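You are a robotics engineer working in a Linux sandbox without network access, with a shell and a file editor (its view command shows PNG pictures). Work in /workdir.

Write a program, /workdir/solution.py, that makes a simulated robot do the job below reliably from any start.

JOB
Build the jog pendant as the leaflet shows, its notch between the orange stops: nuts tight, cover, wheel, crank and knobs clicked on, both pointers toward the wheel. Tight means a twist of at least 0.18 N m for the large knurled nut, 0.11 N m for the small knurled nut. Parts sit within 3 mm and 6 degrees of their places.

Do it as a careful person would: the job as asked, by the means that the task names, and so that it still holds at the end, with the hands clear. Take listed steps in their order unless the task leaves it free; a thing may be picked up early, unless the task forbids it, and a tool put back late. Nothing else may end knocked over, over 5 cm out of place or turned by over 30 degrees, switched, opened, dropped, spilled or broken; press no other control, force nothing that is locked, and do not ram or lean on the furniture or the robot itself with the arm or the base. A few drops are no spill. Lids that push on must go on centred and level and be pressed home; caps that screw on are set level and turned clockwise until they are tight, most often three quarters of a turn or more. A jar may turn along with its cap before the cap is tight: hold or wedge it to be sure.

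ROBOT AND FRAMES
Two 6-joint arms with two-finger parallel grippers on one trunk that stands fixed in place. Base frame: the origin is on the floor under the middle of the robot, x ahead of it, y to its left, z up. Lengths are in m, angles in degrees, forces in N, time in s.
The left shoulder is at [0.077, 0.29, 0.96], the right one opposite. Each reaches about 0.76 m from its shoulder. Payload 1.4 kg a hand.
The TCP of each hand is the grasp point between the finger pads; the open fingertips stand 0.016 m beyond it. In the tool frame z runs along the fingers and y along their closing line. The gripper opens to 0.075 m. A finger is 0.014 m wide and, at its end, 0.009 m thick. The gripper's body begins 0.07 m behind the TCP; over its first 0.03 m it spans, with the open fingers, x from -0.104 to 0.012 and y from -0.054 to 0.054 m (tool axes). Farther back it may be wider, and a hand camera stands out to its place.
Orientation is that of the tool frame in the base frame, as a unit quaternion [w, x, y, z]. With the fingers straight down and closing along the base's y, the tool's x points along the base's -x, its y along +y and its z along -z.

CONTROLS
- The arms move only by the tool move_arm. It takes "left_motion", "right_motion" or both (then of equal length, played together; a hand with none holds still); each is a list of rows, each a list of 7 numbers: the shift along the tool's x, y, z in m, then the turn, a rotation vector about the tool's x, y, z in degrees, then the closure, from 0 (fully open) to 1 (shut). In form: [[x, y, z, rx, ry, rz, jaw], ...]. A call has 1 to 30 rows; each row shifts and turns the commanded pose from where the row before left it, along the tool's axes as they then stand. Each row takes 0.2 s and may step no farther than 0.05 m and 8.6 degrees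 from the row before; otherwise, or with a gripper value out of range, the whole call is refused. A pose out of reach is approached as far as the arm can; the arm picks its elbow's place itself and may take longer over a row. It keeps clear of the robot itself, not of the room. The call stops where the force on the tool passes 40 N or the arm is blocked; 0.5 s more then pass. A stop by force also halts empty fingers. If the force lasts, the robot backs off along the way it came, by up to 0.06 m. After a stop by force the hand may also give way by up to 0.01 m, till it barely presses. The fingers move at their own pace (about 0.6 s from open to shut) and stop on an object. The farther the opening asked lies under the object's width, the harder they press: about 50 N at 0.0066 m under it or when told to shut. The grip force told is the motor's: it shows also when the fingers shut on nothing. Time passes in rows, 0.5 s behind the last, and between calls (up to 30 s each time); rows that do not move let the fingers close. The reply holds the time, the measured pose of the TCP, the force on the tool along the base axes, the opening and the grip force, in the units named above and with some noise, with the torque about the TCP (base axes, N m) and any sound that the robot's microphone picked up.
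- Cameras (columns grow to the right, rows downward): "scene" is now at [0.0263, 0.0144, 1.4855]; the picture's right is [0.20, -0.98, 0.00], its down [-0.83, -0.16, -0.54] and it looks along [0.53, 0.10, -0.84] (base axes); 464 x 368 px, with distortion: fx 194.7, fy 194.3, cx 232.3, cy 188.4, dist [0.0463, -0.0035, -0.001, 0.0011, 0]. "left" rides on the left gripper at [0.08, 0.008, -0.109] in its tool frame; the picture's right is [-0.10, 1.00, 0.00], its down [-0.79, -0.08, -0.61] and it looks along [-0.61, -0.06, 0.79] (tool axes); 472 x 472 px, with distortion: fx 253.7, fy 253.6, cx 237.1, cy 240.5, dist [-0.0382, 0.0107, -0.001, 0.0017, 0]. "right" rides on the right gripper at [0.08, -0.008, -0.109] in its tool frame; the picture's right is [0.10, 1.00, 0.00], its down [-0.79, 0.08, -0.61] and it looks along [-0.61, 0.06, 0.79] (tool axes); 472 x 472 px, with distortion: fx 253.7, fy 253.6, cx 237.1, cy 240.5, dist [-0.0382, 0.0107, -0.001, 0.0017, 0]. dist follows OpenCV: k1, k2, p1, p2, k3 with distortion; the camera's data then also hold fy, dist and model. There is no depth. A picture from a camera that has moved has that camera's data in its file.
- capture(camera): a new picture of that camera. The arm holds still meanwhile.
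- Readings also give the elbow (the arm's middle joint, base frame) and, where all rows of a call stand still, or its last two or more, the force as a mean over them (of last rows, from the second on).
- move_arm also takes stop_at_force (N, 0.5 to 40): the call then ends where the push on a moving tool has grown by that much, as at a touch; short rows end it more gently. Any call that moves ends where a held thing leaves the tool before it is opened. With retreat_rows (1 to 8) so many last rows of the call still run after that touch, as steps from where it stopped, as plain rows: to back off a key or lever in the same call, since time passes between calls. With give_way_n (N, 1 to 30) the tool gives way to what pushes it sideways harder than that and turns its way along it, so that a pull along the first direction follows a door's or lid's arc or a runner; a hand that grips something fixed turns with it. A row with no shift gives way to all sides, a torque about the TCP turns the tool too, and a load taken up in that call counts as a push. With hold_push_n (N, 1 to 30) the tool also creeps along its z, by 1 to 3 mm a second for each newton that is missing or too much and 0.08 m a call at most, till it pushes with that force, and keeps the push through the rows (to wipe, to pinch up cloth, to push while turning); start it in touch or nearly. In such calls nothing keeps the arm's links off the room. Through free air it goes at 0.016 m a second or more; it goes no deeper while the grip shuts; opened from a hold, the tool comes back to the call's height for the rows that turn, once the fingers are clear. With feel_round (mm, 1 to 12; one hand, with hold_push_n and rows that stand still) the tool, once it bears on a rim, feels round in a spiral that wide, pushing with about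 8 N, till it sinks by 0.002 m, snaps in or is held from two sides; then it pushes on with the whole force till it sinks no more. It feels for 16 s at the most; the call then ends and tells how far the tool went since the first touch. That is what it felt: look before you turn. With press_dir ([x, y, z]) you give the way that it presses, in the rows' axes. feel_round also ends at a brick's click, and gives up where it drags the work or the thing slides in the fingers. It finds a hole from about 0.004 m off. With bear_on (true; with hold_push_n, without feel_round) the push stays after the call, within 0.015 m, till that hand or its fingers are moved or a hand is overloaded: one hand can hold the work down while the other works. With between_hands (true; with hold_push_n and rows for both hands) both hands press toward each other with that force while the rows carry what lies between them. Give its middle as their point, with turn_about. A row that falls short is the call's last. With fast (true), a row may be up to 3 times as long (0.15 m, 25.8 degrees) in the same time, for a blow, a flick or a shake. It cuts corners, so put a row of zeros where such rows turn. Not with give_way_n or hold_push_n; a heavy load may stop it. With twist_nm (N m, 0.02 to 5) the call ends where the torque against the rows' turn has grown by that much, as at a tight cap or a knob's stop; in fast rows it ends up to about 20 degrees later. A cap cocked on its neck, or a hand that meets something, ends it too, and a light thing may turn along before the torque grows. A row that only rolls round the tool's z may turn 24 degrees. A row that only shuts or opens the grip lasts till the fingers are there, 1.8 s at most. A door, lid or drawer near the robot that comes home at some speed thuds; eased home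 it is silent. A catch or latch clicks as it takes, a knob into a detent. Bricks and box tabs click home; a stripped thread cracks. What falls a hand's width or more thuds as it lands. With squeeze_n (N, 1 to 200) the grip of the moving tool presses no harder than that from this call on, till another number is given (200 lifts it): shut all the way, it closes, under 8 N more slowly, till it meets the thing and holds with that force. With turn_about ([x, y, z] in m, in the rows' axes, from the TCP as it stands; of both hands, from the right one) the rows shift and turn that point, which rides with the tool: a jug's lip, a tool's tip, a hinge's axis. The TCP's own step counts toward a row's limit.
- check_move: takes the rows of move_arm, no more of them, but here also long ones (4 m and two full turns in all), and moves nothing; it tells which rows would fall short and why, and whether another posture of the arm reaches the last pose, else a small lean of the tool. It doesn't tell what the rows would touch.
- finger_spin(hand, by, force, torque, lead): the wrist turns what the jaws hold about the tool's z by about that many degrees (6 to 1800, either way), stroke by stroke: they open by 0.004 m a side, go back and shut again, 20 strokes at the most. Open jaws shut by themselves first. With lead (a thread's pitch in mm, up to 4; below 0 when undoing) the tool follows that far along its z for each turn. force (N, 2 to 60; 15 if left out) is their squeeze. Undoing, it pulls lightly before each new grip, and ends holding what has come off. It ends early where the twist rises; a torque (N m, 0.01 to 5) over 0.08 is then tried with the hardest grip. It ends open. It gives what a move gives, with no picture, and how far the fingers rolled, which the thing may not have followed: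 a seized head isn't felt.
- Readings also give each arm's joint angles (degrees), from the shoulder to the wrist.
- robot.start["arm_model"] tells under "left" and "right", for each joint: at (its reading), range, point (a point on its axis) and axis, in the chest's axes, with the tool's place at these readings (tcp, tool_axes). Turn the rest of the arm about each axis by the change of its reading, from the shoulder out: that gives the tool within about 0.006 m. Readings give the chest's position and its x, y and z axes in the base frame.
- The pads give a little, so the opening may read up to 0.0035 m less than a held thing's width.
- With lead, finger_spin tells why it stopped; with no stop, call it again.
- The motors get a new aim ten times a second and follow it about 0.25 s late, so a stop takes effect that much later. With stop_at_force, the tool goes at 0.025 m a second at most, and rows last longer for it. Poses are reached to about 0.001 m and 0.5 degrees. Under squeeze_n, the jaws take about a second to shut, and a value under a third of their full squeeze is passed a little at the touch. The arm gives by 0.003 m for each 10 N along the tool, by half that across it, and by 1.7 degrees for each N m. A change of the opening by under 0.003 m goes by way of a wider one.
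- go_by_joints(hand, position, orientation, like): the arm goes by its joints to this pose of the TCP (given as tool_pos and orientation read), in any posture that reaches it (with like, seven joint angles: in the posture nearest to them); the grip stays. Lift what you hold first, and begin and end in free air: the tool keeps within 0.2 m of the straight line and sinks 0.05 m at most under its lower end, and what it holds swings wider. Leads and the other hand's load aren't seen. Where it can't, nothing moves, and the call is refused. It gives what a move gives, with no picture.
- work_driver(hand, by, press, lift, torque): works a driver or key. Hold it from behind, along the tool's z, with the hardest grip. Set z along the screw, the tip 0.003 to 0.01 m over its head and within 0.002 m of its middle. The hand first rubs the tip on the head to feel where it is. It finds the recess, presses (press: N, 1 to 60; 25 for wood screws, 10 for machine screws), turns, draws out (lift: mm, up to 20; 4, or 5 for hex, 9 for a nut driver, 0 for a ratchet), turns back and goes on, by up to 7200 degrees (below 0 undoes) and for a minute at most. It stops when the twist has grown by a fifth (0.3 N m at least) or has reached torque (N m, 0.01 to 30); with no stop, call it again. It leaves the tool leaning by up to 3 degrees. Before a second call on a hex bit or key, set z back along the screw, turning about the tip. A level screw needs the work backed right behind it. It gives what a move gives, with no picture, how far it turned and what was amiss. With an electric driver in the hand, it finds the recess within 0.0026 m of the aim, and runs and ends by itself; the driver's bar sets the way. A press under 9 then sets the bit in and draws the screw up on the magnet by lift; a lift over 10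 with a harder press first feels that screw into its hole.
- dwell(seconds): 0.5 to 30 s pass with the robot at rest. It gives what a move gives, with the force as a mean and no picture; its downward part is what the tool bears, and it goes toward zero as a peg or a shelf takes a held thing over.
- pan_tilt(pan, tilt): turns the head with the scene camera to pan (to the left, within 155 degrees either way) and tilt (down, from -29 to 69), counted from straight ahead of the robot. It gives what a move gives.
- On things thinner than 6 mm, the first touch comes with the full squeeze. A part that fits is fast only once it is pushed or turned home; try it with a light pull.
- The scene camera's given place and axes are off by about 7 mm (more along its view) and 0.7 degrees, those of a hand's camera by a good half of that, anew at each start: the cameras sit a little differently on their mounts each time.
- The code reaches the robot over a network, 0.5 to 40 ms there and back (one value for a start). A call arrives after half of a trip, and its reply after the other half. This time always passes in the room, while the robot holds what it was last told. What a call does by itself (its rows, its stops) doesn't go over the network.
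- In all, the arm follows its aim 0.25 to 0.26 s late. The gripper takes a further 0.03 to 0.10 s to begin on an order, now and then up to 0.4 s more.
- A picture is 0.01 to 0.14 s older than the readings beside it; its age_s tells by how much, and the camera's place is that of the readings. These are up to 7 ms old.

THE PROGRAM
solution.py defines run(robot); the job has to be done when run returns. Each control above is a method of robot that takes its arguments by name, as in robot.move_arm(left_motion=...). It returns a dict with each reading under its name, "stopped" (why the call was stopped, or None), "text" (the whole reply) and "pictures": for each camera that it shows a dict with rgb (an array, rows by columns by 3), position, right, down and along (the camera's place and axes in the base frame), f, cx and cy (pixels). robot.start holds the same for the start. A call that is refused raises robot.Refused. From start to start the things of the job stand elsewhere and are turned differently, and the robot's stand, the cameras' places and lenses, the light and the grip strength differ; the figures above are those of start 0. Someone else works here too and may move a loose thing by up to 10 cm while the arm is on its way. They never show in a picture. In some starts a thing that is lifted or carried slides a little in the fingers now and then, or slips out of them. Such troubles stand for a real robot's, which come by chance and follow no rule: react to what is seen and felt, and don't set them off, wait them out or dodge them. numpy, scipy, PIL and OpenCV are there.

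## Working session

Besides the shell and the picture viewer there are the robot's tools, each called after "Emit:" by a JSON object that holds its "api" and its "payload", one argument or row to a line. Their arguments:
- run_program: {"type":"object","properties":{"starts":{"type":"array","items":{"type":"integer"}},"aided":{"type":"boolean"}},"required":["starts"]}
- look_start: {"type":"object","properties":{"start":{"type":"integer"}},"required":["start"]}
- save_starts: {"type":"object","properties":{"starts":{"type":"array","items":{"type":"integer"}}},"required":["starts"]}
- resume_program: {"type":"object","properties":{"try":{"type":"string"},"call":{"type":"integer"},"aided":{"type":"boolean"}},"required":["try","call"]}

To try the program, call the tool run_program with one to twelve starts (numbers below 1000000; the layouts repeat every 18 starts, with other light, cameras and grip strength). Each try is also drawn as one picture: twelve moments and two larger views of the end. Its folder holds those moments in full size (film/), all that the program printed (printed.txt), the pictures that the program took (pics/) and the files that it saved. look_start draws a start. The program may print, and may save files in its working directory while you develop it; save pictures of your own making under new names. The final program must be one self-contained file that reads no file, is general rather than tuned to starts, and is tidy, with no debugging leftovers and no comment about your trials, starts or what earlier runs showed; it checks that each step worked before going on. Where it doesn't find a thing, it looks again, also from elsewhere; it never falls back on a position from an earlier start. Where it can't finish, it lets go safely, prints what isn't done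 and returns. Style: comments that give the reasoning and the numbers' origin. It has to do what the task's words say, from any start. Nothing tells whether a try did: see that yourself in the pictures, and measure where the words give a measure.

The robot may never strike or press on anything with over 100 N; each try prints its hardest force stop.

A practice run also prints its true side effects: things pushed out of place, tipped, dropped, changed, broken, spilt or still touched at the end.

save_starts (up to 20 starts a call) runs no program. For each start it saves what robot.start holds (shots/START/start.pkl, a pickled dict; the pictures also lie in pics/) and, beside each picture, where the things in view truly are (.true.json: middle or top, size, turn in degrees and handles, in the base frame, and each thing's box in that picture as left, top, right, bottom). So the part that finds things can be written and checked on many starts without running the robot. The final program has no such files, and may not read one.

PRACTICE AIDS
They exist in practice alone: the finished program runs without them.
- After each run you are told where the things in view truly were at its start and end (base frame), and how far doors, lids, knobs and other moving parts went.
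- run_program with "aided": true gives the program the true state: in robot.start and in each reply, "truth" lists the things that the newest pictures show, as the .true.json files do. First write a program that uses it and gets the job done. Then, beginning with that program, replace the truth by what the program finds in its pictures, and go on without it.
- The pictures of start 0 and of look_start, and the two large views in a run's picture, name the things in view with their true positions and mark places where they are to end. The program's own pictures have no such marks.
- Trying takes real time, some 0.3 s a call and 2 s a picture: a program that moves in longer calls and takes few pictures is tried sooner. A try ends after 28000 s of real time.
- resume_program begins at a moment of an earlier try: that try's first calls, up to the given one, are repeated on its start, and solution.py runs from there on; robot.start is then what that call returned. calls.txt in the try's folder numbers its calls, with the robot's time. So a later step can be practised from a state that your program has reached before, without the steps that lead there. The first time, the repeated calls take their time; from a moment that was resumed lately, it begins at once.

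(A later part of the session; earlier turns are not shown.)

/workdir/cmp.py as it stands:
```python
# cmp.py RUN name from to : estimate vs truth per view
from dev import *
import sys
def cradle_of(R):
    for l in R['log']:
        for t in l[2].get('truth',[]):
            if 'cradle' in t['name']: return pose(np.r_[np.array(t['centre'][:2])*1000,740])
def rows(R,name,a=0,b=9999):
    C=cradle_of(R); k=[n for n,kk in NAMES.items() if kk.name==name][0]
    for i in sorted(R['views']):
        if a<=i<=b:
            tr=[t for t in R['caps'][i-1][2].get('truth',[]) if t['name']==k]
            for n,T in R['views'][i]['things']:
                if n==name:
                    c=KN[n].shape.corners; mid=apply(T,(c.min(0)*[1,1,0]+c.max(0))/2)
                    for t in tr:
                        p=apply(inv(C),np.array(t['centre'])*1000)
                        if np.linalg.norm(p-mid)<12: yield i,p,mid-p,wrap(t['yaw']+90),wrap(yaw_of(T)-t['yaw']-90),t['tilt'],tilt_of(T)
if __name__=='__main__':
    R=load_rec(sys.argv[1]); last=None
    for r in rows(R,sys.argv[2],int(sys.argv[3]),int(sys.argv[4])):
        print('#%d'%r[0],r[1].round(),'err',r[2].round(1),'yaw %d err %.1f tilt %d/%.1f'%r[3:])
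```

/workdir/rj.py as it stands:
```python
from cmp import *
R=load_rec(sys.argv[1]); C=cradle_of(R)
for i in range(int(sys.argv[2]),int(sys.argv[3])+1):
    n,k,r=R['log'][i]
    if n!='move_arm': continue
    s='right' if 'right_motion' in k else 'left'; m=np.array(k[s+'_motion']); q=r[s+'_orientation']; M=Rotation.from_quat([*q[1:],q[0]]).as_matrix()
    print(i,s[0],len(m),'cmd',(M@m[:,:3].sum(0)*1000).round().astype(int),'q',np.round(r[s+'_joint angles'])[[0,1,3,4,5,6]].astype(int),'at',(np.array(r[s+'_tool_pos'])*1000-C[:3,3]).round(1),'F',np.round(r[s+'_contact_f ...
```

Emit:
{"api": "run_program", "payload": {
  "starts": [30,31,27,29],
  "aided": true
}}

```text
start 30: the program ran to its end; ended at 670 s after 439 calls; force stops 0; side effects: none; picture: runs/031_start30/film.png
truly, at the start (base frame, m): back shell middle [0.371, 0.2, 0.749], turned -91.0 degrees; circuit board middle [0.548, 0.205, 0.749], turned 166.0 degrees; round encoder middle [0.421, 0.367, 0.763], turned 21.0 degrees; rotary switch middle [0.478, 0.268, 0.76], turned -140.0 degrees; rotary switch middle [0.332, 0.394, 0.76], turned 36.0 degrees; cable gland middle [0.436, 0.432, 0.747], turned -123.0 degrees; scale ring middle [0.378, -0.133, 0.749], turned -138.0 degrees; front cover middle [0.372, -0.044, 0.746], turned -89.0 degrees; large knurled nut middle [0.406, -0.151, 0.744], turned -104.0 degrees; hand wheel middle [0.551, -0.137, 0.747], turned -102.0 degrees; crank handle middle [0.382, -0.212, 0.753], turned -153.0 degrees; small knurled nut middle [0.5, -0.206, 0.744], turned -95.0 degrees; small knurled nut middle [0.435, -0.236, 0.744], turned -58.0 degrees; selector knob middle [0.562, -0.016, 0.748], turned 140.0 degrees; selector knob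 middle [0.473, -0.147, 0.748], turned -74.0 degrees; pendant cord middle [0.539, -0.537, 1.065]
truly, at the end (base frame, m): back shell middle [0.371, 0.2, 0.749], turned -91.0 degrees; circuit board middle [0.548, 0.205, 0.749], turned 166.0 degrees; round encoder middle [0.372, 0.308, 0.757], turned 127.0 degrees; rotary switch middle [0.478, 0.231, 0.76], turned -179.0 degrees; rotary switch middle [0.292, 0.359, 0.75], turned 161.0 degrees; cable gland middle [0.476, 0.319, 0.747], turned -150.0 degrees; scale ring middle [0.557, -0.153, 0.743], turned -138.0 degrees; front cover middle [0.372, -0.044, 0.746], turned -89.0 degrees; large knurled nut middle [0.406, -0.151, 0.744], turned -104.0 degrees; hand wheel middle [0.551, -0.1, 0.747], turned -91.0 degrees; small knurled nut middle [0.5, -0.206, 0.744], turned -95.0 degrees; small knurled nut middle [0.493, -0.18, 0.744], turned -49.0 degrees; selector knob middle [0.498, -0.025, 0.748], turned -152.0 degrees; selector knob middle [0.43, -0.125, 0.748], turned -59.0 degrees; ring peg middle [0.335, -0.125, 0.748], turned -90.0 degrees; crank block middle [0.33, -0.21, 0.747], turned -90.0 degrees
DROP knob move 1 h60 -> tilt 180 z 8 off 56
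DROP rotary switch move 1 h61 -> tilt 0 z 20 off 39
DROP small nut tilt 28 h46 -> tilt 0 z 4 off 60
DROP cable gland move 1 h46 -> tilt 0 z 7 off 39
DROP hand wheel move 1 h54 -> tilt 0 z 7 off 51
DROP encoder move 0 h46 -> tilt 119 z 17 off 71
DROP knob tilt 1 h58 -> tilt 0 z 8 off 10
DROP rotary switch tilt 41 h63 -> tilt 90 z 10 off 51
DROP scale ring move 1 h41 -> tilt 0 z 3 off 43
real 906 cpu 112

start 31: the program ran to its end; ended at 708 s after 488 calls; force stops 0; side effects: none; picture: runs/031_start31/film.png
truly, at the start (base frame, m): back shell middle [0.404, 0.132, 0.749], turned -88.0 degrees; circuit board middle [0.346, 0.212, 0.763], turned -96.0 degrees; round encoder middle [0.454, 0.346, 0.763], turned 45.0 degrees; rotary switch middle [0.327, 0.306, 0.76], turned -71.0 degrees; rotary switch middle [0.525, 0.102, 0.76], turned -176.0 degrees; cable gland middle [0.467, 0.221, 0.747], turned 0.0 degrees; scale ring middle [0.537, -0.252, 0.743], turned 91.0 degrees; front cover middle [0.405, -0.097, 0.746], turned -86.0 degrees; large knurled nut middle [0.41, -0.164, 0.744], turned -94.0 degrees; hand wheel middle [0.472, -0.173, 0.747], turned -79.0 degrees; crank handle middle [0.39, -0.206, 0.753], turned 53.0 degrees; small knurled nut middle [0.38, -0.279, 0.744], turned -67.0 degrees; small knurled nut middle [0.439, -0.249, 0.744], turned -55.0 degrees; selector knob middle [0.542, 0.018, 0.748], turned -114.0 degrees; selector knob middle [0.567, -0.079, 0.748], turned -68.0 degrees; ring peg middle [0.335, -0.175, 0.748], turned -90.0 degrees
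truly, at the end (base frame, m): back shell middle [0.404, 0.132, 0.749], turned -88.0 degrees; circuit board middle [0.346, 0.212, 0.763], turned -96.0 degrees; round encoder middle [0.486, 0.268, 0.763], turned 45.0 degrees; rotary switch middle [0.362, 0.299, 0.75], turned 89.0 degrees; rotary switch middle [0.533, 0.01, 0.76], turned -176.0 degrees; cable gland middle [0.477, 0.22, 0.747], turned -89.0 degrees; scale ring middle [0.539, -0.249, 0.743], turned 91.0 degrees; front cover middle [0.405, -0.097, 0.746], turned -86.0 degrees; large knurled nut middle [0.4, -0.158, 0.744], turned 78.0 degrees; hand wheel middle [0.475, -0.128, 0.758], turned -90.0 degrees; small knurled nut middle [0.362, -0.257, 0.752], turned -173.0 degrees; small knurled nut middle [0.433, -0.246, 0.744], turned -57.0 degrees; selector knob middle [0.521, 0.142, 0.748], turned -90.0 degrees; selector knob middle [0.524, -0.133, 0.748], turned -90.0 degrees; crank block middle [0.33, -0.26, 0.747], turned -90.0 degrees; ring peg middle [0.335, -0.175, 0.748], turned -90.0 degrees
DROP knob tilt 1 h58 -> tilt 0 z 8 off 3
DROP small nut tilt 28 h63 -> tilt 90 z 12 off 30
DROP cable gland tilt 1 h40 -> tilt 0 z 7 off 1
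DROP hand wheel move 0 h58 -> tilt 30 z 18 off 42
DROP encoder move 1 h46 -> tilt 0 z 23 off 55
DROP knob move 1 h45 -> tilt 0 z 8 off 39
DROP rotary switch move 2 h44 -> tilt 90 z 10 off 11
DROP large nut move 2 h62 -> tilt 180 z 4 off 13
DROP small nut tilt 1 h62 -> tilt 0 z 4 off 2
DROP scale ring tilt 2 h54 -> tilt 0 z 3 off 4
real 959 cpu 108

start 27: the program ran to its end; ended at 721 s after 471 calls; force stops 0; side effects: none; picture: runs/031_start27/film.png
truly, at the start (base frame, m): back shell middle [0.43, 0.247, 0.749], turned -100.0 degrees; circuit board middle [0.394, 0.345, 0.765], turned 127.0 degrees; round encoder middle [0.579, 0.096, 0.763], turned 55.0 degrees; rotary switch middle [0.608, 0.351, 0.76], turned 22.0 degrees; rotary switch middle [0.296, 0.469, 0.76], turned -164.0 degrees; cable gland middle [0.361, 0.42, 0.747], turned -77.0 degrees; scale ring middle [0.327, 0.005, 0.756], turned 46.0 degrees; front cover middle [0.373, 0.009, 0.746], turned -87.0 degrees; large knurled nut middle [0.429, -0.058, 0.744], turned -85.0 degrees; hand wheel middle [0.495, -0.046, 0.747], turned 1.0 degrees; crank handle middle [0.385, -0.062, 0.753], turned 159.0 degrees; small knurled nut middle [0.396, -0.185, 0.744], turned -101.0 degrees; small knurled nut middle [0.517, -0.138, 0.744], turned -77.0 degrees; selector knob middle [0.551, 0.043, 0.748], turned 159.0 degrees; selector knob middle [0.429, -0.116, 0.748], turned -84.0 degrees; board rest middle [0.436, 0.342, 0.748], turned -100.0 degrees
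truly, at the end (base frame, m): back shell middle [0.43, 0.247, 0.749], turned -100.0 degrees; circuit board middle [0.394, 0.345, 0.765], turned 127.0 degrees; round encoder middle [0.536, 0.185, 0.763], turned 55.0 degrees; rotary switch middle [0.577, 0.344, 0.76], turned 45.0 degrees; rotary switch middle [0.538, 0.286, 0.75], turned -143.0 degrees; cable gland middle [0.385, 0.409, 0.747], turned -90.0 degrees; scale ring middle [0.52, 0.322, 0.754], turned 45.0 degrees; front cover middle [0.373, 0.009, 0.746], turned -87.0 degrees; large knurled nut middle [0.47, -0.032, 0.744], turned -129.0 degrees; hand wheel middle [0.498, -0.007, 0.747], turned -58.0 degrees; crank handle middle [0.385, -0.062, 0.753], turned 159.0 degrees; small knurled nut middle [0.397, -0.092, 0.744], turned -95.0 degrees; small knurled nut middle [0.517, -0.138, 0.744], turned -77.0 degrees; selector knob middle [0.497, 0.067, 0.748], turned 139.0 degrees; selector knob middle [0.435, -0.113, 0.748], turned -92.0 degrees; board rest middle [0.436, 0.342, 0.748], turned -100.0 degrees
DROP knob tilt 1 h49 -> tilt 0 z 8 off 2
DROP rotary switch tilt 29 h51 -> tilt 90 z 10 off 88
DROP cable gland tilt 31 h59 -> tilt 0 z 7 off 27
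DROP hand wheel move 1 h50 -> tilt 0 z 7 off 46
DROP encoder tilt 1 h48 -> tilt 0 z 23 off 1
DROP knob move 2 h62 -> tilt 0 z 8 off 27
DROP rotary switch move 1 h58 -> tilt 0 z 20 off 42
DROP large nut tilt 29 h61 -> tilt 0 z 4 off 44
DROP scale ring move 1 h41 -> tilt 25 z 14 off 44
real 981 cpu 125

start 29: the program ran to its end; ended at 74 s after 53 calls; force stops 0; side effects: none; picture: runs/031_start29/film.png
truly, at the start (base frame, m): back shell middle [0.362, 0.299, 0.749], turned 109.0 degrees; circuit board middle [0.425, 0.492, 0.758], turned -20.0 degrees; round encoder middle [0.58, 0.406, 0.763], turned -151.0 degrees; rotary switch middle [0.556, 0.261, 0.76], turned -143.0 degrees; rotary switch middle [0.331, 0.512, 0.76], turned 135.0 degrees; cable gland middle [0.477, 0.558, 0.747], turned 137.0 degrees; scale ring middle [0.296, 0.01, 0.753], turned 31.0 degrees; front cover middle [0.359, 0.051, 0.746], turned -85.0 degrees; large knurled nut middle [0.389, -0.028, 0.744], turned -118.0 degrees; hand wheel middle [0.579, 0.083, 0.747], turned -91.0 degrees; crank handle middle [0.501, -0.148, 0.753], turned -95.0 degrees; small knurled nut middle [0.439, -0.038, 0.744], turned -97.0 degrees; small knurled nut middle [0.45, -0.12, 0.744], turned -96.0 degrees; selector knob middle [0.505, 0.078, 0.748], turned 39.0 degrees; selector knob middle [0.538, -0.019, 0.748], turned -100.0 degrees; assembly cradle middle [0.4, 0.18, 0.752], turned -90.0 degrees
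truly, at the end (base frame, m): back shell middle [0.362, 0.299, 0.749], turned 109.0 degrees; circuit board middle [0.425, 0.492, 0.758], turned -20.0 degrees; round encoder middle [0.58, 0.406, 0.763], turned -151.0 degrees; rotary switch middle [0.556, 0.261, 0.76], turned -143.0 degrees; rotary switch middle [0.331, 0.512, 0.76], turned 135.0 degrees; cable gland middle [0.477, 0.558, 0.747], turned 137.0 degrees; scale ring middle [0.296, 0.01, 0.753], turned 31.0 degrees; front cover middle [0.359, 0.051, 0.746], turned -85.0 degrees; hand wheel middle [0.579, 0.083, 0.747], turned -91.0 degrees; small knurled nut middle [0.439, -0.038, 0.744], turned -97.0 degrees; selector knob middle [0.505, 0.078, 0.748], turned 39.0 degrees; selector knob middle [0.538, -0.019, 0.748], turned -100.0 degrees; assembly cradle middle [0.4, 0.18, 0.752], turned -90.0 degrees; ring peg middle [0.335, -0.025, 0.748], turned -90.0 degrees; board rest middle [0.379, 0.405, 0.748], turned -93.0 degrees; leaflet middle [0.727, 0.128, 0.873], turned -93.0 degrees
<run_path>.Bump: the right arm was stopped: out of reach
real 101 cpu 9
```

```bash
cd /workdir && tail -22 runs/031_start29/log.txt | cut -c1-400; python3 rj.py 031_start29 48 54 | cut -c1-220; grep -n "out of reach" runs/030_start22/log.txt | cut -c1-500;  python3 rj.py 030_start22 1570 1577 | cut -c1-220
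```

```text
  File "solution.py", line 2646, in dev_run
    try: main(REC)
         ~~~~^^^^^
  File "solution.py", line 2692, in main
    job=Job(robot); BENCH[:]=[job]; job.find_cradle(); job.survey()
                                                       ~~~~~~~~~~^^
  File "solution.py", line 1563, in survey
    views += self.calibrate(arm)
             ~~~~~~~~~~~~~~^^^^^
  File "solution.py", line 1530, in calibrate
    self.travel(arm, tool)
    ~~~~~~~~~~~^^^^^^^^^^^
  File "solution.py", line 1679, in travel
    arm.move(T, pace=28.0 if arm.held else 40.0)
    ~~~~~~~~^^^^^^^^^^^^^^^^^^^^^^^^^^^^^^^^^^^^
  File "solution.py", line 1392, in move
    self.follow([goal], pace)
    ~~~~~~~~~~~^^^^^^^^^^^^^^
  File "solution.py", line 1374, in follow
    raise (Trouble if "left the tool" in stopped else Bump)(f"the {self.side} arm was stopped: {stopped}")
<run_path>.Bump: the right arm was stopped: out of reach

48 r 10 cmd [ 84  15 -17] q [ 40  53  59  44  57 -48] at [ 37.6 -75.4 121.6] F [-4 -3 -1]  
50 r 16 cmd [-11 108  -1] q [ 61  57  48  55 112  50] at [-48.  -13.3 125.5] F [ 6 10  1]  
52 r 5 cmd [-17   4 -11] q [ 63  55  53  51 113  51] at [-60.1 -11.3 115.1] F [2 4 0]  
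1894:1574 2414s   >> move_arm right hand out of reach, approached as far as the arm can: row 13 (row 13: the arm would meet the robot's body; short by 0.002 m and 3.0 degrees)
1895:1575 2415s TROUBLE the right arm was stopped: out of reach
1571 r 13 cmd [-29   9  -1] q [ 46  32  96  45  91 -29] at [-106.8  -71.9   97. ] F [-3 -5  0]  
1573 r 1 cmd [0 0 0] q [ 46  32  95  45  91 -29] at [-107.3  -72.4   99.2] F [-2 -3  0]  
1574 r 15 cmd [-11 -43 -33] q [ 66  32 123  21 124 -79] at [-142.6  -87.2   59. ] F [1 0 1]  
1576 l 1 cmd [0 0 0] q [  0 -13 124  68  91   0] at [-218.3  274.   204.7] F [1 0 1]  
1577 r 1 cmd [0 0 0] q [ 66  32 123  21 125 -79] at [-142.3  -86.3   58.9] F [0 0 0]  Traceback (most recent call last):
  File "/workdir/rj.py", line 4, in <module>
    n,k,r=R['log'][i]
          ~~~~~~~~^^^
IndexError: list index out of range
```

```bash
cd /workdir && grep -h DROP runs/031_start*/log.txt | awk '{print}' | cut -c1-150 | grep -v " 0 \[" ; for s in 30 31 27; do echo $s; grep -c DROP runs/031_start$s/log.txt; grep TROUBLE runs/031_start$s/log.txt; done
```

```text
 151  242s DROP rotary switch tilt 28.96 50.92 90 [136.0 160.0 10.0] 129.00 [60, 61, 62, 63, 64, 65]
 471  721s DROP scale ring move 0.61 40.91 25 [120.0 192.0 14.0] 45.00 [184, 185, 186, 187, 188, 189]
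 110  176s DROP knob move 1.25 60.03 180 [30.0 -205.0 8.0] -59.00 [44, 45, 46, 47, 48, 49]
 311  474s DROP encoder move 0.28 45.96 119 [-28.0 228.0 17.0] 127.00 [120, 121, 122, 123, 124, 125]
 390  587s DROP rotary switch tilt 41.39 63.32 90 [-108.0 279.0 10.0] 161.00 [152, 153, 154, 155, 156, 157]
 169  258s DROP small nut tilt 27.81 62.61 90 [-38.0 -287.0 12.0] -173.00 [68, 69, 70, 71, 72, 73]
 265  390s DROP hand wheel move 0.32 58.15 30 [75.0 -158.0 18.0] -90.00 [107, 108, 109, 110, 111, 112]
 375  550s DROP rotary switch move 2.18 44.16 90 [-38.0 269.0 10.0] 89.00 [151, 152, 153, 154, 155, 156]
 418  614s DROP large nut move 2.26 61.75 180 [0.0 -188.0 4.0] 78.00 [168, 169, 170, 171, 172, 173]
30
9
31
10
27
9
 162  266s TROUBLE the small nut is no longer where it was
```

```bash
cd /workdir; wc -l src/*; cat build.sh; cat t_job.py
```

```text
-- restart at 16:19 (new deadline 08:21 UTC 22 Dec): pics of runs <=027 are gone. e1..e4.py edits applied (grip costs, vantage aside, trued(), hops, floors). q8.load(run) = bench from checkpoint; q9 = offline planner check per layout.
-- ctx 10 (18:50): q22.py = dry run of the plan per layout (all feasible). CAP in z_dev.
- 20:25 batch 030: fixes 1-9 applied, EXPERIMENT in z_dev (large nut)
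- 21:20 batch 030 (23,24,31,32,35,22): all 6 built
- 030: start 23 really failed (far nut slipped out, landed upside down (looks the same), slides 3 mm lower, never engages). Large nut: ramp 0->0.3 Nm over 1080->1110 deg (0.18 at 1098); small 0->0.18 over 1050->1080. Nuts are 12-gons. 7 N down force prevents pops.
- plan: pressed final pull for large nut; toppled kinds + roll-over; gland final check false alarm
    99 src/a_geom.py
   131 src/b_shape.py
   243 src/c_parts.py
   230 src/d_view.py
   369 src/df_find.py
   346 src/e_arm.py
   261 src/f_bench.py
   170 src/g_plan.py
   734 src/h_job.py
   107 src/z_dev.py
  2690 total
#!/bin/bash
cd /workdir; (cat src/[a-y]*_*.py src/z_dev.py; cat "$@") > solution.py; python3 -m py_compile solution.py
_run=run
def run(robot): dev_run(robot,_run)
```

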